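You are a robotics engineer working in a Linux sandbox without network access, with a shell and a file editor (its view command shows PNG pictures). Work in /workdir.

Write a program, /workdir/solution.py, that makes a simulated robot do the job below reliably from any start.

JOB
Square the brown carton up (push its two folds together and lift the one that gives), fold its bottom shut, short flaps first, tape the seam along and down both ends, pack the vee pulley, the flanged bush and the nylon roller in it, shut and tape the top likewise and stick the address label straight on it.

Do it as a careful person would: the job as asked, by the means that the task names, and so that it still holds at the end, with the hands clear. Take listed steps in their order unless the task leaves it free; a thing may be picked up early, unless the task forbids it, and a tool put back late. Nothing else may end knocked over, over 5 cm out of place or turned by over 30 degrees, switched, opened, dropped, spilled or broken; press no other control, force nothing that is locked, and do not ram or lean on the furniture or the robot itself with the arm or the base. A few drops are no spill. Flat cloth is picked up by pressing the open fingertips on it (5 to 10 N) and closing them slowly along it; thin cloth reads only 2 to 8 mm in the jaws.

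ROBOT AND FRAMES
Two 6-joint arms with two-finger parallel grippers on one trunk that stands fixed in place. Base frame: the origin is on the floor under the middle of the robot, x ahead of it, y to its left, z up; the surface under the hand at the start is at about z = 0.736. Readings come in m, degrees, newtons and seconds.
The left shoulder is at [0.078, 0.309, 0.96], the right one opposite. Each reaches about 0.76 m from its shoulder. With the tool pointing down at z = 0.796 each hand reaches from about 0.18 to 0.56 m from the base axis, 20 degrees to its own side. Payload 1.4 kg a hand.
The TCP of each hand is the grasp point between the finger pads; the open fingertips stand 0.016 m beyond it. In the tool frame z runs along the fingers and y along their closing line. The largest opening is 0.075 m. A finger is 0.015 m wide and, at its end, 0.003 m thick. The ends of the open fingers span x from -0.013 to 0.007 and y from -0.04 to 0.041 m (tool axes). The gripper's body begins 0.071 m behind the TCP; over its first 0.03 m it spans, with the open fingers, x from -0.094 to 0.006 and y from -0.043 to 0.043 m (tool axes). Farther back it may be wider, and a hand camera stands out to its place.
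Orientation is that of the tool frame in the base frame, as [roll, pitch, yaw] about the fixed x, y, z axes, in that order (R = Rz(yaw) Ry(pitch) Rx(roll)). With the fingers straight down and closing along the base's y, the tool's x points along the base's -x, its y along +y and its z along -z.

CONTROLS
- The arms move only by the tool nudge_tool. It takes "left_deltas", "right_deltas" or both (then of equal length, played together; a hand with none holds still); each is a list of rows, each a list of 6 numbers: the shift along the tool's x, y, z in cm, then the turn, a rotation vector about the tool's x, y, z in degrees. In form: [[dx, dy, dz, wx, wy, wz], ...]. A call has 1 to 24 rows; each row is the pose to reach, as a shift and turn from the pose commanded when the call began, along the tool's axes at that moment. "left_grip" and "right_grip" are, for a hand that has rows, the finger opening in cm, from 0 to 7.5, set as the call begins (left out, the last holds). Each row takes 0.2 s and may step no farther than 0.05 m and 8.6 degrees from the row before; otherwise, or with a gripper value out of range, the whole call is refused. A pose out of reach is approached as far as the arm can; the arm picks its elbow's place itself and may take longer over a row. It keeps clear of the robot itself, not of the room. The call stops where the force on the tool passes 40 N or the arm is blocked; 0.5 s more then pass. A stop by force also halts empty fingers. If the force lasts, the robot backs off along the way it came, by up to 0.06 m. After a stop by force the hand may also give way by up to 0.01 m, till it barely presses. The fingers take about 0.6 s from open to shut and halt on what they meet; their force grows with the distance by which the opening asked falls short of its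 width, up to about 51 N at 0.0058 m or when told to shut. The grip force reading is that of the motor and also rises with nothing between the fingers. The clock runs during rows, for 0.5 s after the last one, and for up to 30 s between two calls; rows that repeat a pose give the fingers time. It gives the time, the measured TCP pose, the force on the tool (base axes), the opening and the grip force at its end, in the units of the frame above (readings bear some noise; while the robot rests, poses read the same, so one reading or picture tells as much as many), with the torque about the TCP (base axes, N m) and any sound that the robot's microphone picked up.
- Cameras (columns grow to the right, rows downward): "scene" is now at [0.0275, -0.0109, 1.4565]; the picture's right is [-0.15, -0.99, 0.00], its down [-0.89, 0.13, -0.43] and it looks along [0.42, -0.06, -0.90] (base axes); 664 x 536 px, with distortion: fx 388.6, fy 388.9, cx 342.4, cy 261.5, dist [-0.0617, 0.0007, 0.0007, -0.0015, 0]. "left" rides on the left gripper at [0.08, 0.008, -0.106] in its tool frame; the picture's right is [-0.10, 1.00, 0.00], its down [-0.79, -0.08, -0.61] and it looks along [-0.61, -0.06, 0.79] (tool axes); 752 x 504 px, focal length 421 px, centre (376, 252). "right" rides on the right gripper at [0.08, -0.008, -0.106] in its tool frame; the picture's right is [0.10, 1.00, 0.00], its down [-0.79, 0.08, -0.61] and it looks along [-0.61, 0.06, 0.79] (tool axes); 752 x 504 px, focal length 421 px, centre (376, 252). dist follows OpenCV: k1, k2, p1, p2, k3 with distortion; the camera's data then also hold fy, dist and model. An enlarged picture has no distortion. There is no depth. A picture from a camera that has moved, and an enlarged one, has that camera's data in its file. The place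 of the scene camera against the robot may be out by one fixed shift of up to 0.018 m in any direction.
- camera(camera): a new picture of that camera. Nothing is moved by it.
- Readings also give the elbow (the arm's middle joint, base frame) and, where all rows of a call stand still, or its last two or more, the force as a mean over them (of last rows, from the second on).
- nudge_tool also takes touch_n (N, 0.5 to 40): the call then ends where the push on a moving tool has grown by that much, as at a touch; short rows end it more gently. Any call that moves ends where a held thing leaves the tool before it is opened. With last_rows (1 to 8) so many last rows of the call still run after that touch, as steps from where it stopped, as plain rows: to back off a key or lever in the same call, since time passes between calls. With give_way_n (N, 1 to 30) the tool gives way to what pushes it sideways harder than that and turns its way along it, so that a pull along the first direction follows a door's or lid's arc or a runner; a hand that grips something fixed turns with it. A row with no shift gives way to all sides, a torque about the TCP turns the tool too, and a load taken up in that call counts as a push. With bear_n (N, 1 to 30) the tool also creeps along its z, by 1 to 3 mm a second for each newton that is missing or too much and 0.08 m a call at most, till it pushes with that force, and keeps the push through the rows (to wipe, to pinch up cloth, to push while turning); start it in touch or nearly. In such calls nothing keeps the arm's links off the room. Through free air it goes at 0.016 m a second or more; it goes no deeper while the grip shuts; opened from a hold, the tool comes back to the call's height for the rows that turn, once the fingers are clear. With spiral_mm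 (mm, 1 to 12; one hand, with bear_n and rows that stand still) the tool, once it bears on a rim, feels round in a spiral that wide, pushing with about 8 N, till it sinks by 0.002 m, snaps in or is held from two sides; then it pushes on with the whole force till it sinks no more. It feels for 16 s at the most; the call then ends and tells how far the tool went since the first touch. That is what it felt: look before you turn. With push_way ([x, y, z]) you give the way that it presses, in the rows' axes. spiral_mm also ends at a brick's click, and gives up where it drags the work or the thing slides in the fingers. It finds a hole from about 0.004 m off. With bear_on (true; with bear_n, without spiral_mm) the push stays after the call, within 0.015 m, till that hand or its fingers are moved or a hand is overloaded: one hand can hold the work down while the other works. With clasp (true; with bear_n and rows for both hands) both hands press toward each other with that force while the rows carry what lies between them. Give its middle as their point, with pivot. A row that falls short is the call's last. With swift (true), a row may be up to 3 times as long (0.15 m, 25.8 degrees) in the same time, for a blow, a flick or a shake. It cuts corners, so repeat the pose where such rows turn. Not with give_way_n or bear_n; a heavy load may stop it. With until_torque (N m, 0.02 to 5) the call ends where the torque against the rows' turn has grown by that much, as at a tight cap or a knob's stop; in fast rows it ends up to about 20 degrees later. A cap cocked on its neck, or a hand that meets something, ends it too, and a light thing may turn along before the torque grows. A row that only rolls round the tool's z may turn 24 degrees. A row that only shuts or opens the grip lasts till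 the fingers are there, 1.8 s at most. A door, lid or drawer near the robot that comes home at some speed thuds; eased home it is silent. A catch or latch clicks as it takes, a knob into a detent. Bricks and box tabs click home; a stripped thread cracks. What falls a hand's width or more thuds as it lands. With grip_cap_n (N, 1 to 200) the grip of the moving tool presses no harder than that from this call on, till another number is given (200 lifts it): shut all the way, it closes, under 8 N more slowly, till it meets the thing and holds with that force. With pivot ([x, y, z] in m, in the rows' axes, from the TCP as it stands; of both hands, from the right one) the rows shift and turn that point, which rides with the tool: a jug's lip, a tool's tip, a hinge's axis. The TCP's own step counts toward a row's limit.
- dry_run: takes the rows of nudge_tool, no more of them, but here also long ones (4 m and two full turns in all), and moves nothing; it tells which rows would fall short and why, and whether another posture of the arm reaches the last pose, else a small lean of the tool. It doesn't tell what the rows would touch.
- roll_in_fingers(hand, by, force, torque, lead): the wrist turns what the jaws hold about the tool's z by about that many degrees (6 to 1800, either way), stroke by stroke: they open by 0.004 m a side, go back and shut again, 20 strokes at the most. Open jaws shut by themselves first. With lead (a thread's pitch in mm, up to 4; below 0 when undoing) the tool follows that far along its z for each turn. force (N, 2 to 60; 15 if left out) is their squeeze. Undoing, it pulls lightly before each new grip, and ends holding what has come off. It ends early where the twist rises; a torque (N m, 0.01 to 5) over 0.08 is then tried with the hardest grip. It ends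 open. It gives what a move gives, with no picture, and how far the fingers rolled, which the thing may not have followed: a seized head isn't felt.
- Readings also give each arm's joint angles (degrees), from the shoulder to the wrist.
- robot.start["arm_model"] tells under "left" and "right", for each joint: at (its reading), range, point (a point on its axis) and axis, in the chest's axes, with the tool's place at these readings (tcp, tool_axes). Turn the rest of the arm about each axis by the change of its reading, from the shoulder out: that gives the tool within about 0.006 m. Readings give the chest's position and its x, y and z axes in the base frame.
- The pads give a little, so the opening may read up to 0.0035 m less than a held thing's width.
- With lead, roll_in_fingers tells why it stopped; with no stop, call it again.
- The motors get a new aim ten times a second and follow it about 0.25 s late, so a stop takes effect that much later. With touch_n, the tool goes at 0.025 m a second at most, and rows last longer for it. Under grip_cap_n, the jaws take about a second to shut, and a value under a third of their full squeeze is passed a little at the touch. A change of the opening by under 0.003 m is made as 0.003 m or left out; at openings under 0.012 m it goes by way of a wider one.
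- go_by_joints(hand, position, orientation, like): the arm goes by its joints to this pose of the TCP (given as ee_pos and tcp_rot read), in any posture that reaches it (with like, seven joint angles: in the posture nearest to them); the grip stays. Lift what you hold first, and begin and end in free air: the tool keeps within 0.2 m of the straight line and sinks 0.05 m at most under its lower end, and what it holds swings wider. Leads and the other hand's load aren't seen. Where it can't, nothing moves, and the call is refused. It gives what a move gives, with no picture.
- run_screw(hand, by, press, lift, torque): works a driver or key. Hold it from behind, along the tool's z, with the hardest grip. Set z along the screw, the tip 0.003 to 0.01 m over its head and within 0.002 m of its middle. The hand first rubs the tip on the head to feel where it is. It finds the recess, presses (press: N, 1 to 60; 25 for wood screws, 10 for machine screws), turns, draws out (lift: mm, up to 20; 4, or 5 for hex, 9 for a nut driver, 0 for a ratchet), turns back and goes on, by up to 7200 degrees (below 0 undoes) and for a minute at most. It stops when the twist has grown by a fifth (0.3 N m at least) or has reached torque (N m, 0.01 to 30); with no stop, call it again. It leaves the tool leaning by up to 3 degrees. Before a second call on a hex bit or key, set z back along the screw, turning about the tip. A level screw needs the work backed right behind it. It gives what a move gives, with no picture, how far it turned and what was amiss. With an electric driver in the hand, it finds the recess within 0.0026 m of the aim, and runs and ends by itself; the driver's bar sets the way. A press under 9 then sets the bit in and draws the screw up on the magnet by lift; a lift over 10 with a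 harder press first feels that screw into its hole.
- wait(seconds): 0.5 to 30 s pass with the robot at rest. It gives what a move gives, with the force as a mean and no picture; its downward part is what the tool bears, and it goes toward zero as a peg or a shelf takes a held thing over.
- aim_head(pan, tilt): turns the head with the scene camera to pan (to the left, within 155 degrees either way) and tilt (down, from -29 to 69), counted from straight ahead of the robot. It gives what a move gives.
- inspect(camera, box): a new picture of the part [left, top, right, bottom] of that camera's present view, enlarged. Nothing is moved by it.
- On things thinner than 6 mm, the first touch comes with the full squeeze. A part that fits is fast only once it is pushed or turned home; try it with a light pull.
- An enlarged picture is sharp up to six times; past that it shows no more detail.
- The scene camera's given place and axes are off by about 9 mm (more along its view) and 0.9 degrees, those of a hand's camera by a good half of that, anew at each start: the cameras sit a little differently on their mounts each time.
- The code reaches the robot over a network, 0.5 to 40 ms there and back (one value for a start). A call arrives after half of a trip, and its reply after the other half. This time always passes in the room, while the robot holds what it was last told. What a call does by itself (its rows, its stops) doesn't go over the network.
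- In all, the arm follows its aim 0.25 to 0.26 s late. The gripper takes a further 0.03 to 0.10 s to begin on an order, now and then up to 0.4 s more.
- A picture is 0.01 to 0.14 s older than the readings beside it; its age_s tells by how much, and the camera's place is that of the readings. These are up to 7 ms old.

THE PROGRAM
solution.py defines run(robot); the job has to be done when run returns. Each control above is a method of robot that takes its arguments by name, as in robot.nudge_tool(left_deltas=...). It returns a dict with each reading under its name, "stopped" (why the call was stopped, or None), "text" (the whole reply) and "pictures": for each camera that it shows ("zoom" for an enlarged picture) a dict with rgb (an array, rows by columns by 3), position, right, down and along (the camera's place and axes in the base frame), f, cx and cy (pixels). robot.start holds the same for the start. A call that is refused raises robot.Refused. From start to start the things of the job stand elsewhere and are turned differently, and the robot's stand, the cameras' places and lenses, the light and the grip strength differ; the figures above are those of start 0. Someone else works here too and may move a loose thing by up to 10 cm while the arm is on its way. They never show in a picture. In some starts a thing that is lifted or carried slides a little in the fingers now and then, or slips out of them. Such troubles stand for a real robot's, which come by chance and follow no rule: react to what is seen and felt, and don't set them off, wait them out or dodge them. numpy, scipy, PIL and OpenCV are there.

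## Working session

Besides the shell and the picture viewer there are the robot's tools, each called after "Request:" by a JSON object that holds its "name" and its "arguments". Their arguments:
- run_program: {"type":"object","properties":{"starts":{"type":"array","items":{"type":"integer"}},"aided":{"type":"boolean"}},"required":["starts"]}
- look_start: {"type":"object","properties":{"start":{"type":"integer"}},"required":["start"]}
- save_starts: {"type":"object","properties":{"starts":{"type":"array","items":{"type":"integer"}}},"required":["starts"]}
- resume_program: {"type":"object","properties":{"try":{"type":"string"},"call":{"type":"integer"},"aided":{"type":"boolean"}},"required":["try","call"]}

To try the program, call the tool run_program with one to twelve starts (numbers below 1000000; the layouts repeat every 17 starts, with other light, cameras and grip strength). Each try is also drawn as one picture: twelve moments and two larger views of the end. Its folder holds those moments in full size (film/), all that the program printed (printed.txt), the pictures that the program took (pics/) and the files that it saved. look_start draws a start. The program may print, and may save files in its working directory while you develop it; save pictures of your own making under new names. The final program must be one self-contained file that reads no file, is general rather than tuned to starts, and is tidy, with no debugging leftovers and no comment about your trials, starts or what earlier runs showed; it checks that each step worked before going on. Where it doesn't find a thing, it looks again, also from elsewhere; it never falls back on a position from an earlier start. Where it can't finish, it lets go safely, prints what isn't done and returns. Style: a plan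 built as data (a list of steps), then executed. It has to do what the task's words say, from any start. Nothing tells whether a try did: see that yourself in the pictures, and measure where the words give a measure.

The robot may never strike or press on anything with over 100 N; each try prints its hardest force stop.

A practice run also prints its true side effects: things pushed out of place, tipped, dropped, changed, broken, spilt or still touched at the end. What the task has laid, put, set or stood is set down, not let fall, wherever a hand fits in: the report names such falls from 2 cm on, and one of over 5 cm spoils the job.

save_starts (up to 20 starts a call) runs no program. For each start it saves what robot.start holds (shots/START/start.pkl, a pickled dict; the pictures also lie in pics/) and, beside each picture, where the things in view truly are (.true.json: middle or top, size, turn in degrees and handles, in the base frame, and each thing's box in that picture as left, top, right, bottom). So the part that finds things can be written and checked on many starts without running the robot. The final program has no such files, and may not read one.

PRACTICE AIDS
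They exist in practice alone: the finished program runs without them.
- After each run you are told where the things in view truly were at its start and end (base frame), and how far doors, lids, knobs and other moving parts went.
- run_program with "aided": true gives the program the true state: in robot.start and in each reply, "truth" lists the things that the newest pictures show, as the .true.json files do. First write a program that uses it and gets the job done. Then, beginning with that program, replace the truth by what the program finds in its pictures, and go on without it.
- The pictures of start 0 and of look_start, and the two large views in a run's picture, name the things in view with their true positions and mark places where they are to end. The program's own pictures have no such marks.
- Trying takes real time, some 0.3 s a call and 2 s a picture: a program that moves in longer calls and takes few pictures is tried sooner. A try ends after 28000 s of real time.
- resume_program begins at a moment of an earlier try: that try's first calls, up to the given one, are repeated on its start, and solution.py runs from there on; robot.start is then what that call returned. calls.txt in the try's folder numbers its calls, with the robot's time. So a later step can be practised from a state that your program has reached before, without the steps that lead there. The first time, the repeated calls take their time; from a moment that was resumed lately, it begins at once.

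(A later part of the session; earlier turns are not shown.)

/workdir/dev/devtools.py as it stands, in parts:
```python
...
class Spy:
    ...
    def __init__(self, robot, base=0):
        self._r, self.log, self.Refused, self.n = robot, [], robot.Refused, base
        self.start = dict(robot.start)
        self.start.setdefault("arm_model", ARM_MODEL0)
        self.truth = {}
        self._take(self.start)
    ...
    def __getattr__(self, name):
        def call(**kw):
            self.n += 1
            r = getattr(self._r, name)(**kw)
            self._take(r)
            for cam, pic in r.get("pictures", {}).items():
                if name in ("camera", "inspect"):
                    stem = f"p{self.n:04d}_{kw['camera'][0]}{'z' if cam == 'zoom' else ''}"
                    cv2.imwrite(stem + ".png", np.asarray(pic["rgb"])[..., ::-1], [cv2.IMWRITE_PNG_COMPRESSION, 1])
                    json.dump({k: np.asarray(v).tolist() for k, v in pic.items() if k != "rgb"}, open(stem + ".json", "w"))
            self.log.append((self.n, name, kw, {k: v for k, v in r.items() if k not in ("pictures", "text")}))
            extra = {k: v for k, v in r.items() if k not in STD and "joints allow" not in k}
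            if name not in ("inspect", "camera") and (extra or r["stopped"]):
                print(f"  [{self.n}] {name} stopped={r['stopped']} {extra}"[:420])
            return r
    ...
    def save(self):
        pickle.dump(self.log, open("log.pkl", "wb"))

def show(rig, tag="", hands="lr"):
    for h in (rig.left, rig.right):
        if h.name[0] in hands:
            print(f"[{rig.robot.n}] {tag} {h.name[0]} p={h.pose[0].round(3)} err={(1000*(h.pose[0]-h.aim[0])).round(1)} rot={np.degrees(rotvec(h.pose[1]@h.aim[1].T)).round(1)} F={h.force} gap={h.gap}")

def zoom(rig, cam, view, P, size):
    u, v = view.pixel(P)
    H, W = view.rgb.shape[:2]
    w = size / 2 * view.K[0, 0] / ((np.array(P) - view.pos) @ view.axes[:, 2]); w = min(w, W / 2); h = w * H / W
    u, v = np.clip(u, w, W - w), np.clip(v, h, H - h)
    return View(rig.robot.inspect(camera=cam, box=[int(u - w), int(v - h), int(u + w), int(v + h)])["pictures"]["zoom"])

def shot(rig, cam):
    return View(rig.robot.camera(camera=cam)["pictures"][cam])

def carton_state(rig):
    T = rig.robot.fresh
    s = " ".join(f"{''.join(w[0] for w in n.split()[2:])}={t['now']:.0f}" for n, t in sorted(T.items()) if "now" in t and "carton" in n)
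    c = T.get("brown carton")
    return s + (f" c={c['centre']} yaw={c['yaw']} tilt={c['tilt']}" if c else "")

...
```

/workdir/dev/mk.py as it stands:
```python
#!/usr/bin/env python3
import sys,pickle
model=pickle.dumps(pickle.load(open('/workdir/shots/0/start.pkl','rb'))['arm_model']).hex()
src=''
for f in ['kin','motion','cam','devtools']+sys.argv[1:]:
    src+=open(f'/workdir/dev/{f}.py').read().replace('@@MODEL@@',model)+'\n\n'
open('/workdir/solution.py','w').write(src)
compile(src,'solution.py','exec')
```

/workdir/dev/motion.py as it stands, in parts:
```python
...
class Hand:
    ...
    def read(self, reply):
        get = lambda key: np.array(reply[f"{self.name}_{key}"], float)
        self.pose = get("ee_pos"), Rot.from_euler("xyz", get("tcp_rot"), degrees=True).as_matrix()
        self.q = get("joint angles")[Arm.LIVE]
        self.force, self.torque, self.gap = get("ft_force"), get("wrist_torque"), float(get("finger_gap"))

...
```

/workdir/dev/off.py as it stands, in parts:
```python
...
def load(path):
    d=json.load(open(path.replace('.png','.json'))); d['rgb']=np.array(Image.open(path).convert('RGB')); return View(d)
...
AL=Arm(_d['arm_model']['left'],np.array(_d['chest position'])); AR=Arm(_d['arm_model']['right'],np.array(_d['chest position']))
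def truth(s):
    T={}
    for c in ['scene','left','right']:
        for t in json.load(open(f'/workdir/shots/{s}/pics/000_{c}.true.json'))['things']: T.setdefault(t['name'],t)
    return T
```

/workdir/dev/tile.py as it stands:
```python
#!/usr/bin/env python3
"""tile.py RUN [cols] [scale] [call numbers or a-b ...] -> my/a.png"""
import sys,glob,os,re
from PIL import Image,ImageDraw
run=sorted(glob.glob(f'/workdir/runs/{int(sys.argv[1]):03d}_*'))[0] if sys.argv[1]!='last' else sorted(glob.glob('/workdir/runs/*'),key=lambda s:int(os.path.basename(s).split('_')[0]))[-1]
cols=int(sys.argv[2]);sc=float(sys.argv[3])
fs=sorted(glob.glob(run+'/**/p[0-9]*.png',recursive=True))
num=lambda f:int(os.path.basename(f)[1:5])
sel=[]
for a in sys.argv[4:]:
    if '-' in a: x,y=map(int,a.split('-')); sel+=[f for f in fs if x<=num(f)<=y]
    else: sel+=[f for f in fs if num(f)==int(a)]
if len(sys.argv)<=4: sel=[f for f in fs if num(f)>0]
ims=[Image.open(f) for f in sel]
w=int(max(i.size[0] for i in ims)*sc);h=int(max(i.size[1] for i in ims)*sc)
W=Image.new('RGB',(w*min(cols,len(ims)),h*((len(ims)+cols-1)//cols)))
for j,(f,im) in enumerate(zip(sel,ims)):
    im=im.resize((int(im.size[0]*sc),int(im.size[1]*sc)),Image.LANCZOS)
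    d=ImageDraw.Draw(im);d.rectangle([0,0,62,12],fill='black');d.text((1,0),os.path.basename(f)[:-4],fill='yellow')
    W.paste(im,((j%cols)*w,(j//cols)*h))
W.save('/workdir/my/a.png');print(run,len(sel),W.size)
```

View /workdir/my/a.png

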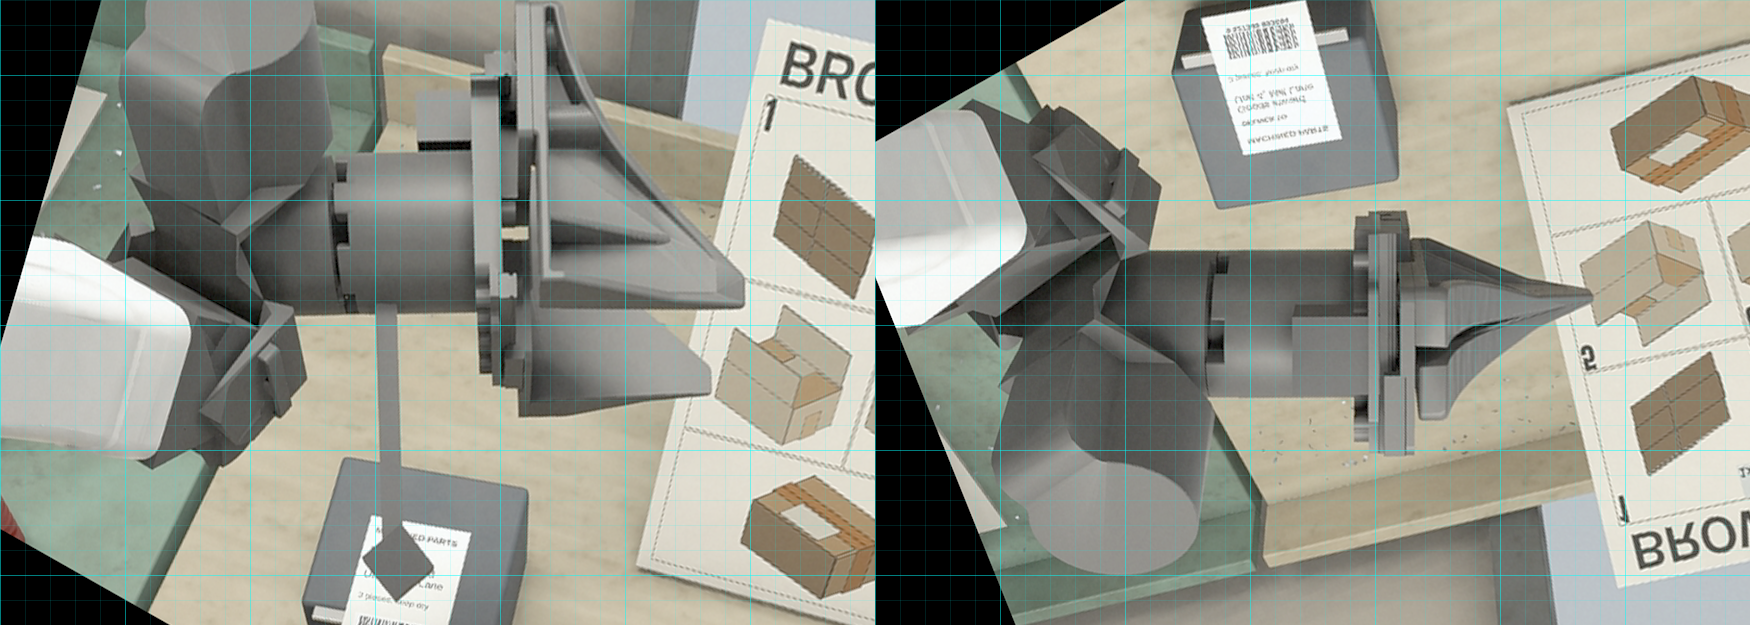

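```bash
cd /workdir
cat > dev/kin.py <<'EOF'
import cv2
import numpy as np
from scipy.optimize import least_squares
from scipy.spatial.transform import Rotation as Rot

# ---------------------------------------------------------------- geometry

EX, EY, UP = np.eye(3)
EZ = UP
TIP = np.array([0.0, 0.0, 0.014])


def unit(v):
    v = np.asarray(v, float)
    return v / np.linalg.norm(v)


def cos(deg):
    return np.cos(np.radians(deg))


def sin(deg):
    return np.sin(np.radians(deg))


def heading(deg):
    return np.array([cos(deg), sin(deg), 0.0])


def azimuth(v):
    return np.degrees(np.arctan2(v[1], v[0]))


def wrap(deg, period=360):
    return (deg + period / 2) % period - period / 2


def cross(a, b):
    return a[..., [1, 2, 0]] * b[..., [2, 0, 1]] - a[..., [2, 0, 1]] * b[..., [1, 2, 0]]


def turn(axis, deg):
    """Rotation matrix about an axis."""
    x, y, z = unit(axis)
    K = np.array([[0, -z, y], [z, 0, -x], [-y, x, 0]])
    return np.eye(3) + sin(deg) * K + (1 - cos(deg)) * K @ K


def rotvec(R):
    return Rot.from_matrix(R).as_rotvec()


def frame(z, x):
    """Axes with the third along z and the first as near to x as can be."""
    z = unit(z)
    x = unit(np.asarray(x, float) - z * np.dot(x, z))
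    return np.column_stack([x, cross(z, x), z])


def blend(a, b, t):
    """The pose that lies the share t of the way from pose a to pose b."""
    return a[0] + t * (b[0] - a[0]), Rot.from_rotvec(t * rotvec(b[1] @ a[1].T)).as_matrix() @ a[1]


def apart(a, b):
    """Distance (m) and angle (degrees) between two poses."""
    return np.linalg.norm(a[0] - b[0]), np.degrees(np.arccos(np.clip((np.sum(a[1] * b[1]) - 1) / 2, -1, 1)))


class Obstacles:
    """A set of rounded boxes: (centre, axes, half sizes, radius)."""

    def __init__(self, boxes):
        self.centre, self.axes, self.half, self.radius = (np.array(part, float) for part in zip(*boxes))

    def distance(self, points):
        """For each point, the distance to the nearest box and the way away from it."""
        local = np.einsum("pbi,bij->pbj", points[:, None] - self.centre, self.axes)
        over = np.abs(local) - self.half
        outside = np.linalg.norm(np.maximum(over, 0), axis=2)
        dist = outside + np.minimum(over.max(axis=2), 0) - self.radius
        rows, near = np.arange(len(points)), dist.argmin(axis=1)
        over, outside = over[rows, near], outside[rows, near, None]
        way = np.where(outside > 0, np.maximum(over, 0) / np.maximum(outside, 1e-9), np.eye(3)[over.argmax(axis=1)])
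        return dist[rows, near], np.einsum("pij,pj->pi", self.axes[near], way * np.sign(local[rows, near]))


def box(centre, axes, half, radius=0.0):
    return centre, axes, half, radius


def ball(centre, radius):
    return centre, np.eye(3), np.zeros(3), radius


# ---------------------------------------------------------------- the arm


class Arm:
    """Kinematics and shape of one arm, from the model that the robot gives."""

    LIVE = [0, 1, 3, 4, 5, 6]
    UPRIGHT = np.array([0.0, 0, 90, 90, 90, 0])
    STIFFNESS = np.array([80.0, 80, 80, 10, 10, 10])

    def __init__(self, model, chest):
        self.at, self.range, point, axis = (np.array(model[key], float)[self.LIVE] for key in ("at", "range", "point", "axis"))
        tool = Rot.from_matrix(np.array(model["tool_axes"]).T).as_matrix()
        self._set(np.array(model["tcp"]) + chest, tool, point + chest, np.array([unit(a) for a in axis]))
        self._set(*self.chain(self.UPRIGHT)[:4])
        self.at = self.UPRIGHT

    def _set(self, tcp, tool, point, axis):
        self.tcp, self.tool, self.point, self.axis = tcp, tool, point, axis
        self.K = np.array([[[0, -z, y], [z, 0, -x], [-y, x, 0]] for x, y, z in axis])
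        self.KK = self.K @ self.K

    def chain(self, q):
        """Tool place and axes, the joints' points and axes, and how each link has turned."""
        a = np.radians(np.asarray(q) - self.at)[:, None, None]
        steps = np.eye(3) + np.sin(a) * self.K + (1 - np.cos(a)) * self.KK
        R, t = np.eye(3), np.zeros(3)
        points, axes, turns = np.empty((6, 3)), np.empty((6, 3)), np.empty((6, 3, 3))
        for i in range(6):
            points[i], axes[i] = R @ self.point[i] + t, R @ self.axis[i]
            turns[i] = R = R @ steps[i]
            t = points[i] - R @ self.point[i]
        return R @ self.tcp + t, R @ self.tool, points, axes, turns

    def fk(self, q):
        return self.chain(q)[:2]

    def jac(self, q):
        p, R, points, axes, _ = self.chain(q)
        return p, R, np.vstack([cross(axes, p - points).T, axes.T])

    def ik(self, p, R, q, margin=1.5):
        """Joint angles near q for a tool pose, and what they miss it by (m)."""
        lo, hi = self.range[:, 0] + margin, self.range[:, 1] - margin
        q = np.clip(q, lo, hi)
        for _ in range(40):
            p0, R0, J = self.jac(q)
            e = np.r_[p - p0, 0.1 * rotvec(R @ R0.T)]
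            miss = np.linalg.norm(e)
            if miss < 1e-5:
                break
            J[3:] *= 0.1
            pull = J.T @ e
            J[:, ((q <= lo) & (pull < 0)) | ((q >= hi) & (pull > 0))] = 0
            step = np.degrees(np.linalg.solve(J.T @ J + (1e-6 + 0.05 * miss ** 2) * np.eye(6), J.T @ e))
            new = np.clip(q + step * min(1, 20 / max(np.abs(step).max(), 1e-9)), lo, hi)
            if np.abs(new - q).max() < 1e-3:
                break
            q = new
        return q, miss

    def shape(self, gap, load=(), tips=True):
        """Balls that cover the arm and its load: the link of each, its place on the link, its radius."""
        finger = [(0.0, 0.002, 0.010, 0.005), (-0.004, 0.003, -0.006, 0.008)] if tips else []
        finger += [(-0.022, 0.002, -0.016, 0.009), (-0.004, 0.008, -0.028, 0.012), (-0.04, 0.006, -0.034, 0.012),
                   (-0.006, 0.023, -0.052, 0.013), (-0.04, 0.023, -0.052, 0.013), (-0.078, 0.006, -0.056, 0.013)]
        tool = [(x, s * (gap / 2 + y), z, r) for x, y, z, r in finger for s in (1, -1)]
        tool += [(x, y, -0.072, 0.016) for x in (-0.009, -0.044, -0.079) for y in (-0.03, 0, 0.03)]
        tool += [(-0.044, 0, z, 0.033) for z in (-0.105, -0.135, -0.166)]
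        tool += [(0.088, 0, -0.114, 0.019), (0.055, 0, -0.117, 0.01), (0.02, 0, -0.12, 0.01)] + list(load)
        balls = [(5, self.tcp + self.tool @ b[:3], b[3]) for b in tool]
        shoulder, elbow, wrist = self.point[1:4]
        balls += [(3, wrist + [x, 0, -0.074], 0.036) for x in (0.035, 0.07)] + [(3, wrist, 0.046)]
        balls += [(2, wrist - [x, 0, 0], 0.036) for x in (0.05, 0.1, 0.15, 0.2)]
        balls += [(1, shoulder + (elbow - shoulder) * t, 0.05) for t in (0.5, 0.75, 1.0)]
        link, place, radius = (np.array(part) for part in zip(*balls))
        return link, place - self.point[link], radius

    def cover(self, chain, shape):
        link, place, _ = shape
        return chain[2][link] + np.einsum("bij,bj->bi", chain[4][link], place)


class Goal:
    """A wish for one moment of a motion.

    The tool's point `local` is to lie at `point`. Each entry of `along` and
    `across` is (tool vector, room vector, weight in mm a degree): the two are
    to be parallel, or square to each other. `avoid` lists boxes to keep off.
    """

    def __init__(self, point=None, along=(), across=(), avoid=(), local=TIP, weight=3.0, fixed=None):
        self.point, self.along, self.across, self.avoid = point, list(along), list(across), list(avoid)
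        self.local, self.weight, self.fixed = np.asarray(local, float), weight, fixed


def oriented(R, weight):
    """Entries of Goal.along that ask for the tool axes R."""
    return [(axis, R @ axis, weight * 0.7) for axis in np.eye(3)]


class Planner:
    """Finds joint angles for a list of goals by least squares."""

    MARGIN = 0.008
    JOINT_ROOM = np.array([6, 6, 8, 7, 9, 5])

    def __init__(self, arm, shape, goals, boxes, smooth=0.03, margin=MARGIN):
        self.arm, self.shape, self.goals, self.smooth, self.margin = arm, shape, goals, smooth, margin
        self.obstacles = [Obstacles(list(boxes) + goal.avoid) for goal in goals]

    def terms(self, q, goal, obstacles):
        """Misses (mm) at one goal, and how they change with each joint (per degree)."""
        chain = p, R, points, axes, _ = self.arm.chain(q)
        mm, misses, rows = np.radians(1000), [], []
        if goal.fixed is not None:
            return 20 * (q - goal.fixed), 20 * np.eye(6)
        if goal.point is not None:
            at = p + R @ goal.local
            misses.append(1000 * goal.weight * (at - goal.point))
            rows.append(mm * goal.weight * cross(axes, at - points).T)
        for own, way, weight in goal.along:
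            misses.append(np.degrees(weight) * (R @ own - way))
            rows.append(weight * cross(axes, R @ own).T)
        for own, way, weight in goal.across:
            misses.append([np.degrees(weight) * (R @ own) @ way])
            rows.append([weight * cross(axes, R @ own) @ way])
        centres = self.arm.cover(chain, self.shape)
        dist, away = obstacles.distance(centres)
        depth = self.shape[2] + self.margin - dist
        hit = depth > 0
        if hit.any():
            moves = np.einsum("bji,bi->bj", cross(axes, centres[hit, None] - points), away[hit])
            misses.append(1500 * depth[hit])
            rows.append(-1.5 * mm * moves * (np.arange(6) <= self.shape[0][hit, None]))
        beyond = q - np.clip(q, self.arm.range[:, 0] + self.JOINT_ROOM, self.arm.range[:, 1] - self.JOINT_ROOM)
        return np.concatenate(misses + [4 * beyond]), np.vstack(rows + [4 * np.diag(beyond != 0)])

    def system(self, Q, which):
        n = len(Q)
        D = np.kron(np.diff(np.eye(n), axis=0), np.eye(6)) * self.smooth
        H = D.T @ D
        g = H @ Q.ravel()
        cost = g @ Q.ravel()
        for i, k in enumerate(which):
            r, J = self.terms(Q[i], self.goals[k], self.obstacles[k])
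            H[6 * i:6 * i + 6, 6 * i:6 * i + 6] += J.T @ J
            g[6 * i:6 * i + 6] += J.T @ r
            cost += r @ r
        return cost, H, g

    def refine(self, Q, which=None, rounds=60):
        which = range(len(Q)) if which is None else which
        Q, damping = np.array(Q, float), 0.3
        cost, H, g = self.system(Q, which)
        for _ in range(rounds):
            step = np.linalg.solve(H + damping * np.eye(len(g)), -g).reshape(Q.shape)
            trial = np.clip(Q + step, self.arm.range[:, 0] + 2, self.arm.range[:, 1] - 2)
            got = self.system(trial, which)
            if got[0] < cost:
                done = cost - got[0] < 1e-4 * cost + 1e-3 and damping < 0.01
                Q, (cost, H, g), damping = trial, got, damping / 4
                if done:
                    break
            else:
                damping = damping * 6 + 1e-4
                if damping > 1e4:
                    break
        return Q, cost

    def solve(self, seed=None):
        """Best joint angles for all goals, from the seed or else from several postures that face the middle goal."""
        n = len(self.goals)
        if seed is None:
            first = n // 2
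            facing = azimuth(self.goals[first].point - self.arm.point[0]) * self.arm.axis[0][2]
            seeds = [[facing, 20, 110, 10, 90, roll] for roll in (0, 80, -80)]
        else:
            first, seeds = 0, [seed]
        tried, best = [], None
        for q in seeds:
            Q = np.zeros((n, 6))
            Q[first] = self.refine([q], [first])[0][0]
            if any(np.abs(Q[first] - other).max() < 5 for other in tried):
                continue
            tried.append(Q[first].copy())
            for k in list(range(first + 1, n)) + list(range(first - 1, -1, -1)):
                Q[k] = self.refine([Q[k - 1 if k > first else k + 1]], [k], 15)[0][0]
            got = self.refine(Q)
            if best is None or got[1] < best[1]:
                best = got
        return best

    def faults(self, Q):
        """The worst miss of a goal's point and the deepest reach into an obstacle (m)."""
        miss, depth = 0.0, -1.0
        for q, goal, obstacles in zip(Q, self.goals, self.obstacles):
            if goal.fixed is None:
                chain = self.arm.chain(q)
                depth = max(depth, (self.shape[2] - obstacles.distance(self.arm.cover(chain, self.shape))[0]).max())
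                if goal.point is not None:
                    miss = max(miss, np.linalg.norm(chain[0] + chain[1] @ goal.local - goal.point))
        return miss, depth
EOF
cat > dev/t1.py <<'EOF'
exec(open('/workdir/dev/off.py').read())
import time
zt=0.742
table=box([0.6,0,zt-0.5],np.eye(3),[0.4,1,0.5]); plate=box([0,0,0.88],np.eye(3),[0.15,0.42,0.02])
# quarter turn by clasp on the short walls
for C,yaw in [([0.38,-0.12],-90),([0.5,-0.12],-90),([0.38,-0.2],-90),([0.5,-0.2],-90),([0.44,-0.16],-110),([0.44,-0.16],-70)]:
  u=heading(yaw); w=cross(UP,u)
  for arm,s in ((AL,1),(AR,-1)):
    t0=time.time();goals=[]
    for a in (0,22,45,68,90):
        Rr=turn(u,-a); c=np.r_[C,zt+0.15]
        ax=Rr@np.column_stack([u,w,UP])
        d=Rr@(w*cos(15)-UP*sin(15)); z=d*cos(40)+s*u*sin(40)
        Rt=frame(z,cross(d,u))
        goals.append(Goal(c-s*u*0.107,oriented(Rt,0.15),avoid=[box(c,ax,[0.1,0.115,0.07])]))
    P=Planner(arm,arm.shape(0,tips=False),goals,[table,plate]); Q,c=P.solve()
    Rs=[arm.fk(q)[1] for q in Q]
    print(C,yaw,s,round(c),np.round(P.faults(Q),3),'rot',np.degrees(rotvec(Rs[-1]@Rs[0].T)@np.column_stack([u,w,UP])).round(0),Q[0].round(0),Q[-1].round(0),round(time.time()-t0,2))
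EOF
sed -i '/^UP = np.array/d; /^def blend/,/^class Hand/{/^class Hand/!d}' dev/motion.py; head -8 dev/motion.py; python3 dev/t1.py
```

```text
DOWN = frame([0, 0, -1], [-1, 0, 0])
STIFFNESS = np.array([80, 80, 80, 10, 10, 10.0])


class Hand:
    def __init__(self, name, start):
        self.name = name
        self.side = 1 if name == "left" else -1
[0.38, -0.12] -90 1 5 [ 0.    -0.015] rot [-85.  -4.   3.] [ 44.  14. 149. -58.  93.  11.] [26. 37. 86. 44. 49. 38.] 0.04
[0.38, -0.12] -90 -1 6 [ 0.    -0.015] rot [-84.   2.  -5.] [-11.  -4. 163. -42.  39. -11.] [-6. 36. 87. 73. 52. -6.] 0.04
[0.5, -0.12] -90 1 8 [ 0.    -0.015] rot [-82.  -8.   4.] [ 32.  29. 126. -50.  80.   8.] [20. 63. 39. 63. 48. 35.] 0.04
[0.5, -0.12] -90 -1 9 [ 0.    -0.015] rot [-78.   5.  -9.] [ -7.  19. 137. -42.  42.  -7.] [-6. 58. 47. 81. 50.  2.] 0.05
[0.38, -0.2] -90 1 5 [ 0.    -0.015] rot [-85.  -4.   2.] [ 54.  23. 134. -53. 102.  14.] [35. 45. 74. 42. 51. 49.] 0.04
[0.38, -0.2] -90 -1 5 [ 0.    -0.015] rot [-82.  -0.  -7.] [-31.   2. 150. -14.  21. -35.] [-18.  40.  81.  81.  56. -18.] 0.04
[0.5, -0.2] -90 1 9 [ 0.    -0.015] rot [-81. -11.   4.] [ 41.  36. 113. -44.  89.  10.] [28. 70. 28. 57. 50. 48.] 0.05
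[0.5, -0.2] -90 -1 13 [ 0.    -0.015] rot [-72.   5. -15.] [-21.  21. 127. -23.  29. -21.] [-15.  56.  48.  81.  52.  -6.] 0.05
[0.44, -0.16] -110 1 15 [ 0.    -0.015] rot [-74. -13.   9.] [ 31.  32. 118. -43.  60.   2.] [26. 71. 23. 70. 47. 26.] 0.05
[0.44, -0.16] -110 -1 6 [ 0.    -0.015] rot [-84.   3.  -5.] [ -8.  -5. 167. -53.  61.   1.] [-15.  31.  95.  60.  49.  10.] 0.04
[0.44, -0.16] -70 1 4 [ 0.    -0.015] rot [-86.  -3.   1.] [ 57.  24. 132. -48. 124.  21.] [31. 34. 94. 24. 57. 66.] 0.04
[0.44, -0.16] -70 -1 16 [ 0.    -0.011] rot [-70.  -0. -19.] [-18.  27. 113.  14.  15. -53.] [ -7.  51.  54.  81.  57. -17.] 0.08
```

```bash
cd /workdir && cat > dev/motion.py <<'EOF'
# ---------------------------------------------------------------- moving


class Failed(Exception):
    """A step did not work out."""


class Hand:
    """One arm's readings and what it was last told."""

    def __init__(self, name, start):
        self.name = name
        self.side = 1 if name == "left" else -1
        self.arm = Arm(start["arm_model"][name], np.array(start["chest position"]))
        self.read(start)
        self.aim, self.opening, self.load = self.q, self.gap, []

    def read(self, reply):
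        self.q = np.array(reply[self.name + "_joint angles"], float)[Arm.LIVE]
        self.force = np.array(reply[self.name + "_ft_force"], float)
        self.gap = float(reply[self.name + "_finger_gap"])

    def place(self, local=TIP):
        p, R = self.arm.fk(self.q)
        return p + R @ local

    def pushing(self, q, force, local=TIP):
        """The aim at which the soft joints stand at q while the tool's point pushes with that force."""
        p, R, points, axes, _ = self.arm.chain(q)
        return q + np.degrees(cross(axes, p + R @ local - points) @ force / Arm.STIFFNESS)

    def balls(self, q=None, room=0.01):
        shape = self.arm.shape(self.opening, self.load)
        centres = self.arm.cover(self.arm.chain(self.q if q is None else q), shape)
        return [ball(c, r + room) for c, r in zip(centres, shape[2])]


class Rig:
    """Both arms, moved by joint angles."""

    def __init__(self, robot):
        self.robot = robot
        self.left, self.right = Hand("left", robot.start), Hand("right", robot.start)

    def other(self, hand):
        return self.right if hand is self.left else self.left

    def note(self, reply):
        self.left.read(reply)
        self.right.read(reply)
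        return reply

    def play(self, tracks, grips=None, **options):
        """Send equally long lists of joint angles, one entry a row. Gives why it stopped, if it did."""
        n = len(next(iter(tracks.values())))
        for first in range(0, n, 24):
            args = dict(options)
            for hand, track in tracks.items():
                p0, R0 = hand.arm.fk(hand.aim)
                poses = [hand.arm.fk(q) for q in track[first:first + 24]]
                args[hand.name + "_deltas"] = [np.r_[100 * R0.T @ (p - p0), np.degrees(rotvec(R0.T @ R))].tolist() for p, R in poses]
                if grips and hand in grips and first == 0:
                    hand.opening = grips[hand]
                    args[hand.name + "_grip"] = 100 * grips[hand]
            stopped = self.note(self.robot.nudge_tool(**args))["stopped"]
            for hand, track in tracks.items():
                hand.aim = hand.q if stopped else track[first:first + 24][-1]
            if stopped:
                return stopped
        return None

    def follow(self, ways, step=0.03, swing=7.5, grips=None, rest=0, **options):
        """Go through lists of joint angles; the hands keep in step."""
        legs = max(len(way) for way in ways.values())
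        ways = {h: [h.aim] + [np.clip(way[min(i, len(way) - 1)], *(h.arm.range + [2, -2]).T) for i in range(legs)] for h, way in ways.items()}
        tracks = {h: [] for h in ways}
        for i in range(legs):
            for n in range(1, 400):
                part = {h: np.linspace(way[i], way[i + 1], n + 1) for h, way in ways.items()}
                poses = [[h.arm.fk(q) for q in qs] for h, qs in part.items()]
                if all(d <= step and a <= swing for ps in poses for d, a in map(apart, ps, ps[1:])):
                    break
            for h in ways:
                tracks[h] += list(part[h][1:])
        return self.play({h: t + t[-1:] * rest for h, t in tracks.items()}, grips, **options)

    def grip(self, hand, gap, **options):
        return self.play({hand: [hand.aim]}, {hand: gap}, **options)

    def plan(self, hand, goals, boxes, gap=None, seed=None, tips=False, **options):
        planner = Planner(hand.arm, hand.arm.shape(hand.opening if gap is None else gap, hand.load, tips), goals, boxes, **options)
        Q, cost = planner.solve(seed)
        miss, depth = planner.faults(Q)
        if miss > 0.003 or depth > -0.002:
            print(f"  plan {hand.name}: miss {miss:.3f} depth {depth:.3f} cost {cost:.0f}")
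        return Q

    def route(self, hand, q, boxes, gap, partner):
        """Joint angles that lead round the boxes to q."""
        n, best = len(partner), None
        shape = hand.arm.shape(gap, hand.load)
        t = np.linspace(0, 1, n)[:, None]
        goals = [Goal(avoid=self.other(hand).balls(at)) for at in partner]
        goals[0].fixed, goals[-1].fixed = hand.q, q
        planner = Planner(hand.arm, shape, goals, boxes, smooth=0.25, margin=0.025)
        line = hand.q + t * (q - hand.q)
        for rise in (0.0, 0.5, 1.0):
            arch = rise * np.sin(np.pi * t) * (np.array([0, 0, 80, 50, 90, 0]) - line) * [0, 1, 1, 0.5, 0, 0]
            Q, cost = planner.refine(line + arch)
            fine = np.vstack([Q[:-1] + s * np.diff(Q, axis=0) for s in (0.33, 0.66, 1.0)])
            probe = Planner(hand.arm, shape, [Goal(avoid=g.avoid) for g in goals[1:]] * 3, boxes)
            cost += 1e8 * max(0, probe.faults(fine)[1]) ** 2
            if best is None or cost < best[1]:
                best = Q, cost
        return best[0]

    def travel(self, targets, boxes, grips=None):
        """Take the hands through free air to the given joint angles."""
        n = 12
        paths = {h: np.linspace(h.q, targets.get(h, h.q), n) for h in (self.left, self.right)}
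        for h, q in targets.items():
            paths[h] = self.route(h, q, boxes, (grips or {}).get(h, h.opening), paths[self.other(h)])
        return self.follow({h: paths[h][1:] for h in targets}, step=0.045, swing=8.4, grips=grips)
EOF
python3 - <<'EOF'
s=open('/workdir/dev/devtools.py').read()
a=s.index('def show'); b=s.index('def zoom')
s=s[:a]+'''def show(rig, tag="", hands="lr"):
    print(f"[{rig.robot.n}] {tag}", *[f"{h.name[0]}: tip={h.place().round(3)} lag={(1000*(h.arm.fk(h.q)[0]-h.arm.fk(h.aim)[0])).round(0)} F={h.force}" for h in (rig.left, rig.right) if h.name[0] in hands])

'''+s[b:]
s=s.replace('''            self.n += 1
''','''            if self.keep is not None:
                self.states[self.n] = pickle.dumps(self.keep())
            self.n += 1
''').replace("self.truth = {}","self.truth, self.states, self.keep = {}, {}, None")
s=s.replace('''        pickle.dump(self.log, open("log.pkl", "wb"))''','''        pickle.dump(self.log, open("log.pkl", "wb"))
        if self.keep is not None:
            self.states[self.n] = pickle.dumps(self.keep())
        pickle.dump(self.states, open("states.pkl", "wb"))

def make_rig(robot):
    rig = Rig(robot)
    hands = rig.left, rig.right
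    if globals().get("STATE"):
        for h, s in zip(hands, pickle.loads(bytes.fromhex(STATE))):
            h.aim, h.opening, h.load = s
    robot.keep = lambda: [(h.aim, h.opening, h.load) for h in hands]
    return rig''')
open('/workdir/dev/devtools.py','w').write(s)
open('/workdir/dev/mk.py','w').write('''#!/usr/bin/env python3
"""mk.py parts... [RUN:CALL]"""
import sys,pickle,glob
model=pickle.dumps(pickle.load(open('/workdir/shots/0/start.pkl','rb'))['arm_model']).hex()
src=''
for f in ['kin','motion','cam','devtools']+[a for a in sys.argv[1:] if ':' not in a]:
    src+=open(f'/workdir/dev/{f}.py').read().replace('@@MODEL@@',model)+'\\n\\n'
for a in sys.argv[1:]:
    if ':' in a:
        r,c=map(int,a.split(':'))
        st=pickle.load(open(glob.glob(f'/workdir/runs/{r:03d}_*/**/states.pkl',recursive=True)[0],'rb'))
        src+=f'BASE = {c}\\nSTATE = "{st[c].hex()}"\\n'
open('/workdir/solution.py','w').write(src)
compile(src,'solution.py','exec')
''')
EOF
cat > dev/x6.py <<'EOF'
ZT = 0.742
ROOM = [box([0.68, 0, ZT - 0.5], np.eye(3), [0.4, 1, 0.5]), box([0, 0, 0.88], np.eye(3), [0.15, 0.42, 0.03]),
        box([0.587, 0.083, ZT + 0.037], turn(UP, 15), [0.075, 0.06, 0.04]), box([0.85, -0.17, 0.87], turn(UP, 12), [0.08, 0.22, 0.14]),
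        box([0.53, -0.52, 0.77], np.eye(3), [0.16, 0.07, 0.03])] + [box([x, y, ZT], np.eye(3), [0.015, 0.015, 0.02], 0.012) for x, y in ((0.332, 0.139), (0.434, 0.184), (0.451, 0.069))]
def true_panels(rig):
    """Boxes of the carton's panels from the truth."""
    T = rig.robot.fresh; out = []
    for n, t in T.items():
        if "carton" in n and "pivot" in t:
            a = unit(t["axis"]); d = np.array(t["centre"]) - t["pivot"]; d -= a * (d @ a)
            long = "front" in n or "back" in n
            out.append(box(t["centre"], frame(a, d), [np.linalg.norm(d), 0.002, 0.048 if "wall" in n else (0.105 if long else 0.075)]))
    return out
EOF
cat > dev/e7.py <<'EOF'
def main(robot):
    rig = make_rig(robot); L, R = rig.left, rig.right
    T = robot.truth["brown carton"]
    c = np.array(T["centre"]); c[2] = ZT
    u = heading(T["yaw"]); w = cross(UP, u)
    rig.note(robot.aim_head(pan=-20, tilt=55))
    def lean(d, deg, wt=0.2): return oriented(frame(d * sin(deg) - UP * cos(deg), -w), wt)
    A = c - 0.105 * u; B = c + 0.105 * u
    def tube(a):
        d = u * cos(a) + UP * sin(a)
        return [box(A + 0.08 * d, frame(w, d), [0.07, 0.002, 0.12]), box(A + 0.15 * d + 0.1 * u, frame(w, u), [0.1, 0.002, 0.12])]
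    angles = [15, 30, 50, 70, 90, 105, 120]
    QL = rig.plan(L, [Goal(A - 0.02 * u + 0.04 * UP, lean(u, 25)), Goal(A - 0.02 * u + 0.002 * UP, lean(u, 25))] + [Goal(A - 0.003 * u + 0.002 * UP, lean(u, 25), avoid=tube(a)) for a in angles]
                  + [Goal(A - 0.1 * u + 0.05 * UP - 0.03 * w, lean(u, 60), avoid=tube(120)), Goal(A - 0.2 * u + 0.12 * UP - 0.05 * w, lean(u, 40), avoid=tube(150))], ROOM, gap=0)
    arc = lambda a, r=0.15: B + r * (u * cos(a) + UP * sin(a))
    QR = rig.plan(R, [Goal(arc(0, 0.17) + 0.04 * UP, lean(-u, 15)), Goal(arc(0, 0.17) + 0.002 * UP, lean(-u, 15)), Goal(arc(0, 0.153) + 0.002 * UP, lean(-u, 15))]
                  + [Goal(arc(a, 0.145), lean(-u, 15 - a / 6)) for a in angles + [135, 150, 160]], ROOM, gap=0)
    print(QL.round(0))
    rig.travel({L: QL[0], R: QR[0]}, ROOM, grips={L: 0, R: 0}); show(rig)
    sv = shot(rig, "scene")
    rig.follow({L: [L.pushing(QL[1], -2 * UP)], R: [R.pushing(QR[1], -2 * UP)]}, step=0.015); show(rig)
    for F in (5, 10, 15, 20):
        rig.follow({L: [L.pushing(QL[2], F * u - 2 * UP)], R: [R.pushing(QR[2], -F * u + (F > 5) * 3 * UP)]}, step=0.015); show(rig, F); print(carton_state(rig))
        if robot.fresh["brown carton left wall"]["now"] > 5: break
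    zoom(rig, "scene", sv, B - 0.08 * u + 0.05 * UP, 0.55)
    for i, a in enumerate(angles):
        if a in (50, 90, 120):
            rig.follow({L: [L.pushing(q, 1 * u - 2 * UP) for q in QL[1 + i:3 + i]], R: [R.pushing(q, -2 * unit(arc(a) - A)) for q in QR[2 + i:4 + i]]}, step=0.02); print(a, carton_state(rig))
    zoom(rig, "scene", sv, B - 0.08 * u + 0.05 * UP, 0.55)
    rig.follow({L: QL[-2:]}, step=0.02); show(rig); print(carton_state(rig))
    rig.follow({R: [R.pushing(q, -2 * UP) for q in QR[-3:-1]]}, step=0.015); show(rig); print(carton_state(rig))
    zoom(rig, "scene", sv, B - 0.08 * u + 0.05 * UP, 0.55)
    rig.follow({R: QR[-3:-10:-1]}, step=0.02); show(rig); print(carton_state(rig))
    zoom(rig, "scene", sv, B - 0.08 * u + 0.05 * UP, 0.55)
EOF
dev/mk.py x6 e7
```

```text
(no output)
```

Request:
{"name": "run_program", "arguments": {"starts": [6], "aided": true}}

```text
start 6: the program ran to its end; ended at 31 s after 18 calls; force stops 0; side effects: none; picture: runs/010_start6/film.png
truly, at the start (base frame, m): brown carton middle [0.444, -0.187, 0.744], turned -96.0 degrees; vee pulley middle [0.332, 0.139, 0.756], turned -128.0 degrees; brown carton inside top [0.403, -0.182, 0.82], turned -96.0 degrees; flanged bush middle [0.434, 0.184, 0.757], turned 146.0 degrees; nylon roller middle [0.451, 0.069, 0.758], turned -34.0 degrees; address label middle [0.555, 0.074, 0.817], turned -75.0 degrees; top nut middle [0.378, 0.557, 0.749], turned 94.0 degrees; brown carton left bottom flap middle [0.366, -0.148, 0.75], turned to 0.0 degrees (shut 90.0, open 0.0); brown carton front bottom flap middle [0.359, -0.178, 0.744], turned to 0.0 degrees (shut 90.0, open 0.0); die spring middle [0.485, 0.524, 0.767], turned -86.0 degrees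; brown carton left wall middle [0.448, -0.157, 0.75], turned to 2.0 degrees (shut 90.0, open 0.0); brown carton back bottom flap middle [0.343, -0.327, 0.753], turned to 0.0 degrees (shut 90.0, open 0.0); brown carton back wall middle [0.429, -0.336, 0.753], turned to 178.0 degrees (shut 90.0, open 0.0); strip guide middle [0.343, 0.71, 0.747], turned -80.0 degrees; backing plate middle [0.468, 0.643, 0.752], turned -89.0 degrees; brown carton left top flap middle [0.53, -0.165, 0.75], turned to 0.0 degrees (shut 90.0, open 0.0)
truly, at the end (base frame, m): brown carton middle [0.436, -0.103, 0.744], turned -93.0 degrees; vee pulley middle [0.332, 0.139, 0.756], turned -128.0 degrees; flanged bush middle [0.434, 0.184, 0.757], turned 146.0 degrees; nylon roller middle [0.449, 0.076, 0.758], turned -35.0 degrees; address label middle [0.554, 0.075, 0.817], turned -75.0 degrees; brown carton left wall middle [0.44, -0.032, 0.813], turned to 61.8 degrees (shut 90.0, open 0.0); brown carton right wall middle [0.429, -0.245, 0.811], turned to 61.8 degrees (shut 90.0, open 0.0); brown carton left bottom flap middle [0.357, -0.027, 0.813], turned to 0.0 degrees (shut 90.0, open 0.0); brown carton right bottom flap middle [0.347, -0.24, 0.811], turned to -0.0 degrees (shut 90.0, open 0.0); brown carton right top flap middle [0.511, -0.249, 0.811], turned to -0.0 degrees (shut 90.0, open 0.0); label feeder middle [0.586, 0.084, 0.779], turned -75.0 degrees; brown carton left top flap middle [0.522, -0.037, 0.812], turned to 1.3 degrees (shut 90.0, open 0.0); red tape gun middle [0.6, -0.523, 0.771], turned 4.0 degrees; brown carton back wall middle [0.433, -0.174, 0.88], turned to 118.2 degrees (shut 90.0, open 0.0); brown carton back bottom flap middle [0.346, -0.169, 0.88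], turned to 0.0 degrees (shut 90.0, open 0.0); brown carton back top flap middle [0.519, -0.178, 0.88], turned to -1.3 degrees (shut 90.0, open 0.0)
truly, parts that move: brown carton left bottom flap turns from 90 (shut) to 0 (open) degrees: 0 at the start, 0 to 0 on the way, 0 at the end; brown carton front bottom flap turns from 90 (shut) to 0 (open) degrees: 0 at the start, 0 to 0.5 on the way, 0.5 at the end; brown carton left wall turns from 90 (shut) to 0 (open) degrees: 2 at the start, 2 to 121.7 on the way, 61.8 at the end; brown carton back bottom flap turns from 90 (shut) to 0 (open) degrees: 0 at the start, 0 to 0 on the way, 0 at the end; brown carton back wall turns from 90 (shut) to 0 (open) degrees: 178 at the start, 58.4 to 178 on the way, 118.2 at the end; brown carton left top flap turns from 90 (shut) to 0 (open) degrees: 0 at the start, 0 to 8.1 on the way, 1.3 at the end; brown carton back top flap turns from 90 (shut) to 0 (open) degrees: 0 at the start, -2.3 to 0 on the way, -1.3 at the end; brown carton front top flap turns from 90 (shut) to 0 (open) degrees: 0 at the start, 0 to 0.3 on the way, 0.3 at the end
1.]
 [ 35.  75.  41.  51.  68.  32.]
 [ 35.  72.  46.  46.  68.  32.]
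 [ 34.  69.  52.  41.  68.  34.]
 [ 32.  68.  58.  34.  58.  28.]
 [ 29.  62.  85.  -8.  43.  17.]
 [ 28.  63.  91. -23.  41.  32.]
 [ 20.  46.  95.  15.  47.  17.]
 [  9.  38.  87.  50.  50.   5.]]
[2]  l: tip=[ 0.458 -0.06   0.787] lag=[1. 2. 5.] F=[-5.1  2.3  0.2] r: tip=[ 0.418 -0.462  0.788] lag=[ 2. -1.  6.] F=[-0.4  1.8  1.5]
[4]  l: tip=[ 0.458 -0.058  0.746] lag=[ 3. -0. 11.] F=[ 2.  -2.   3.2] r: tip=[ 0.413 -0.46   0.745] lag=[ 0. -3.  9.] F=[ 1.1 -0.9  0.9]
[5] 5 l: tip=[ 0.455 -0.08   0.746] lag=[ 6. 22. -0.] F=[7.4 2.8 3.4] r: tip=[ 0.415 -0.451  0.745] lag=[ -6. -28.   7.] F=[-0.7 -6.7 -2.7]
bbf=0 btf=-0 bw=178 fbf=0 ftf=0 lbf=0 ltf=0 lw=2 c=[0.443, -0.186, 0.744] yaw=-95.0 tilt=0
[6] 10 l: tip=[ 0.455 -0.081  0.746] lag=[ 12.  48. -14.] F=[-5.6 14.2  2.1] r: tip=[ 0.418 -0.449  0.746] lag=[ -9. -42.   6.] F=[  2.2 -10.4  -2.1]
bbf=0 btf=-0 bw=178 fbf=0 ftf=0 lbf=0 ltf=0 lw=2 c=[0.444, -0.186, 0.745] yaw=-95.0 tilt=0
[7] 15 l: tip=[ 0.454 -0.083  0.747] lag=[ 19.  71. -28.] F=[9.7 9.5 3. ] r: tip=[ 0.42  -0.447  0.748] lag=[ -8. -62.  13.] F=[ -2.7 -15.5  -0.9]
bbf=0 btf=-0 bw=178 fbf=0 ftf=0 lbf=0 ltf=0 lw=2 c=[0.445, -0.186, 0.745] yaw=-95.0 tilt=0
[8] 20 l: tip=[ 0.453 -0.084  0.747] lag=[ 28.  94. -45.] F=[-4.8 24.4  3. ] r: tip=[ 0.421 -0.445  0.747] lag=[ -8. -83.  16.] F=[ -1.3 -19.5  -1.1]
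bbf=0 btf=-0 bw=178 fbf=0 ftf=0 lbf=0 ltf=0 lw=2 c=[0.445, -0.186, 0.745] yaw=-95.0 tilt=1
50 bbf=0 btf=0 bw=178 fbf=0 ftf=0 lbf=0 ltf=0 lw=2 c=[0.446, -0.179, 0.776] yaw=-94.0 tilt=17
90 bbf=0 btf=0 bw=178 fbf=0 ftf=0 lbf=0 ltf=0 lw=2 c=[0.448, -0.159, 0.793] yaw=-95.0 tilt=27
120 bbf=0 btf=-0 bw=62 fbf=0 ftf=0 lbf=0 ltf=0 lw=118 c=[0.445, -0.177, 0.749] yaw=-95.0 tilt=3
[14]  l: tip=[0.423 0.118 0.855] lag=[-3. -4. -7.] F=[ 1.  -0.8 -0.7] r: tip=[ 0.436 -0.221  0.869] lag=[ -6. -10.   4.] F=[-1.7 -1.8  1.5]
bbf=0 btf=0 bw=74 fbf=0 ftf=0 lbf=0 lw=106 rbf=-0 rtf=-0 rw=106 c=[0.439, -0.15, 0.744] yaw=-90.0 tilt=0
[15]  l: tip=[0.423 0.118 0.855] lag=[-3. -4. -7.] F=[ 0.1  0.4 -1.6] r: tip=[ 0.441 -0.184  0.821] lag=[ -5. -17.  12.] F=[-2.8 -4.9  2. ]
btf=-2 bw=58 fbf=0 ftf=0 lbf=0 ltf=8 lw=122 rbf=-0 rtf=-0 rw=122 c=[0.44, -0.128, 0.744] yaw=-91.0 tilt=0
[17]  l: tip=[0.423 0.118 0.855] lag=[-3. -4. -7.] F=[ 0.7 -0.5 -0.5] r: tip=[ 0.42  -0.417  0.824] lag=[-0. -1.  9.] F=[-0.1  0.8  1.1]
bbf=0 bw=118 lbf=0 ltf=1 lw=62 rbf=-0 rtf=-0 rw=62 c=[0.436, -0.103, 0.744] yaw=-93.0 tilt=0
```

```bash
cd /workdir; dev/tile.py last 4 0.6 6-100
```

```text
/workdir/runs/010_start6 4 (1592, 321)
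```

View /workdir/my/a.png

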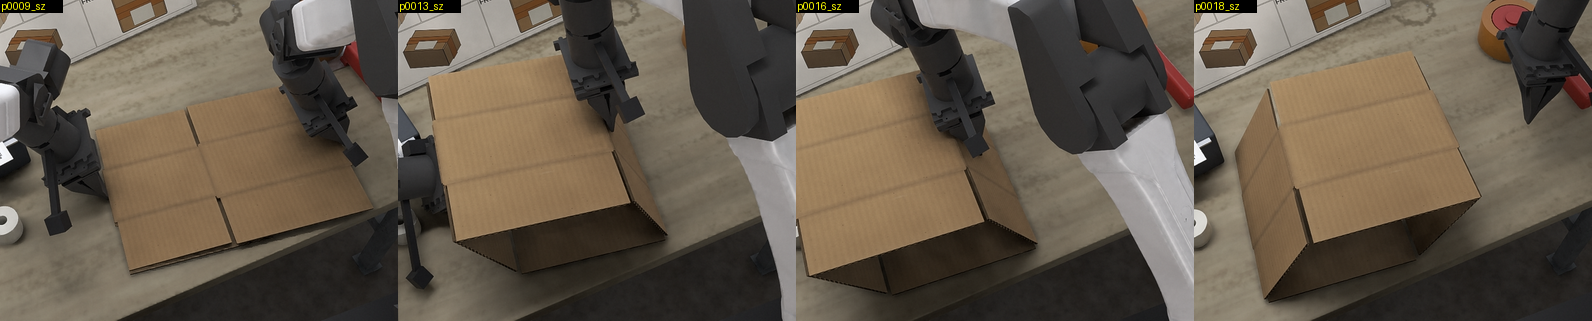

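```bash
cd /workdir && cat > dev/e8.py <<'EOF'
def main(robot):
    rig = make_rig(robot); L, R = rig.left, rig.right
    sv = shot(rig, "scene")
    T = robot.fresh
    u = heading(T["brown carton"]["yaw"]); w = cross(UP, u)
    c0 = (np.array(T["brown carton left wall"]["centre"]) + T["brown carton right wall"]["centre"]) / 2
    panels = true_panels(rig)
    c1 = np.array([0.44, -0.19, ZT + 0.123])
    stages = [(c0, 0), (c0 + 0.05 * UP, 8)] + [(c0 + (c1 - c0) * a / 90 * [1, 1, 0] + 0.1 * UP, a) for a in (30, 55, 80)] + [(c1 + 0.02 * UP, 90), (c1, 90)]
    Q = {}
    for h in (L, R):
        s = h.side; goals = []
        for (c, a), out in [(stages[0], 0.03)] + [(st, 0) for st in stages] + [(stages[-1], 0.03), ((c1 + 0.02 * UP, 90), 0.07)]:
            Rr = turn(u, -a); d = Rr @ (w * cos(20) - UP * sin(20)); z = d * cos(50) + s * u * sin(50)
            moved = [box(c + Rr @ (np.array(b[0]) - c0), Rr @ b[1], b[2]) for b in panels]
            goals.append(Goal(c - s * u * (0.109 + out), oriented(frame(z, cross(d, u)), 0.3), avoid=moved))
        Q[h] = rig.plan(h, goals, ROOM, gap=0)
    rig.travel({h: Q[h][0] for h in Q}, ROOM + panels); show(rig)
    rig.follow({h: [Q[h][1], h.pushing(Q[h][1], 4 * h.side * u)] for h in Q}, step=0.01); show(rig); print(carton_state(rig))
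    zoom(rig, "scene", sv, c1, 0.6)
    rig.follow({h: [h.pushing(q, 4 * h.side * u) for q in Q[h][2:5]] for h in Q}, step=0.02, swing=5); show(rig); print(carton_state(rig))
    zoom(rig, "scene", sv, c1, 0.6)
    rig.follow({h: [h.pushing(q, 4 * h.side * u) for q in Q[h][5:8]] for h in Q}, step=0.015, swing=5); show(rig); print(carton_state(rig))
    zoom(rig, "scene", sv, c1, 0.6)
    rig.follow({h: Q[h][8:] for h in Q}, step=0.015); show(rig); print(carton_state(rig))
    zoom(rig, "scene", sv, c1, 0.6)
EOF
dev/mk.py x6 e8 10:17
```

```text
(no output)
```

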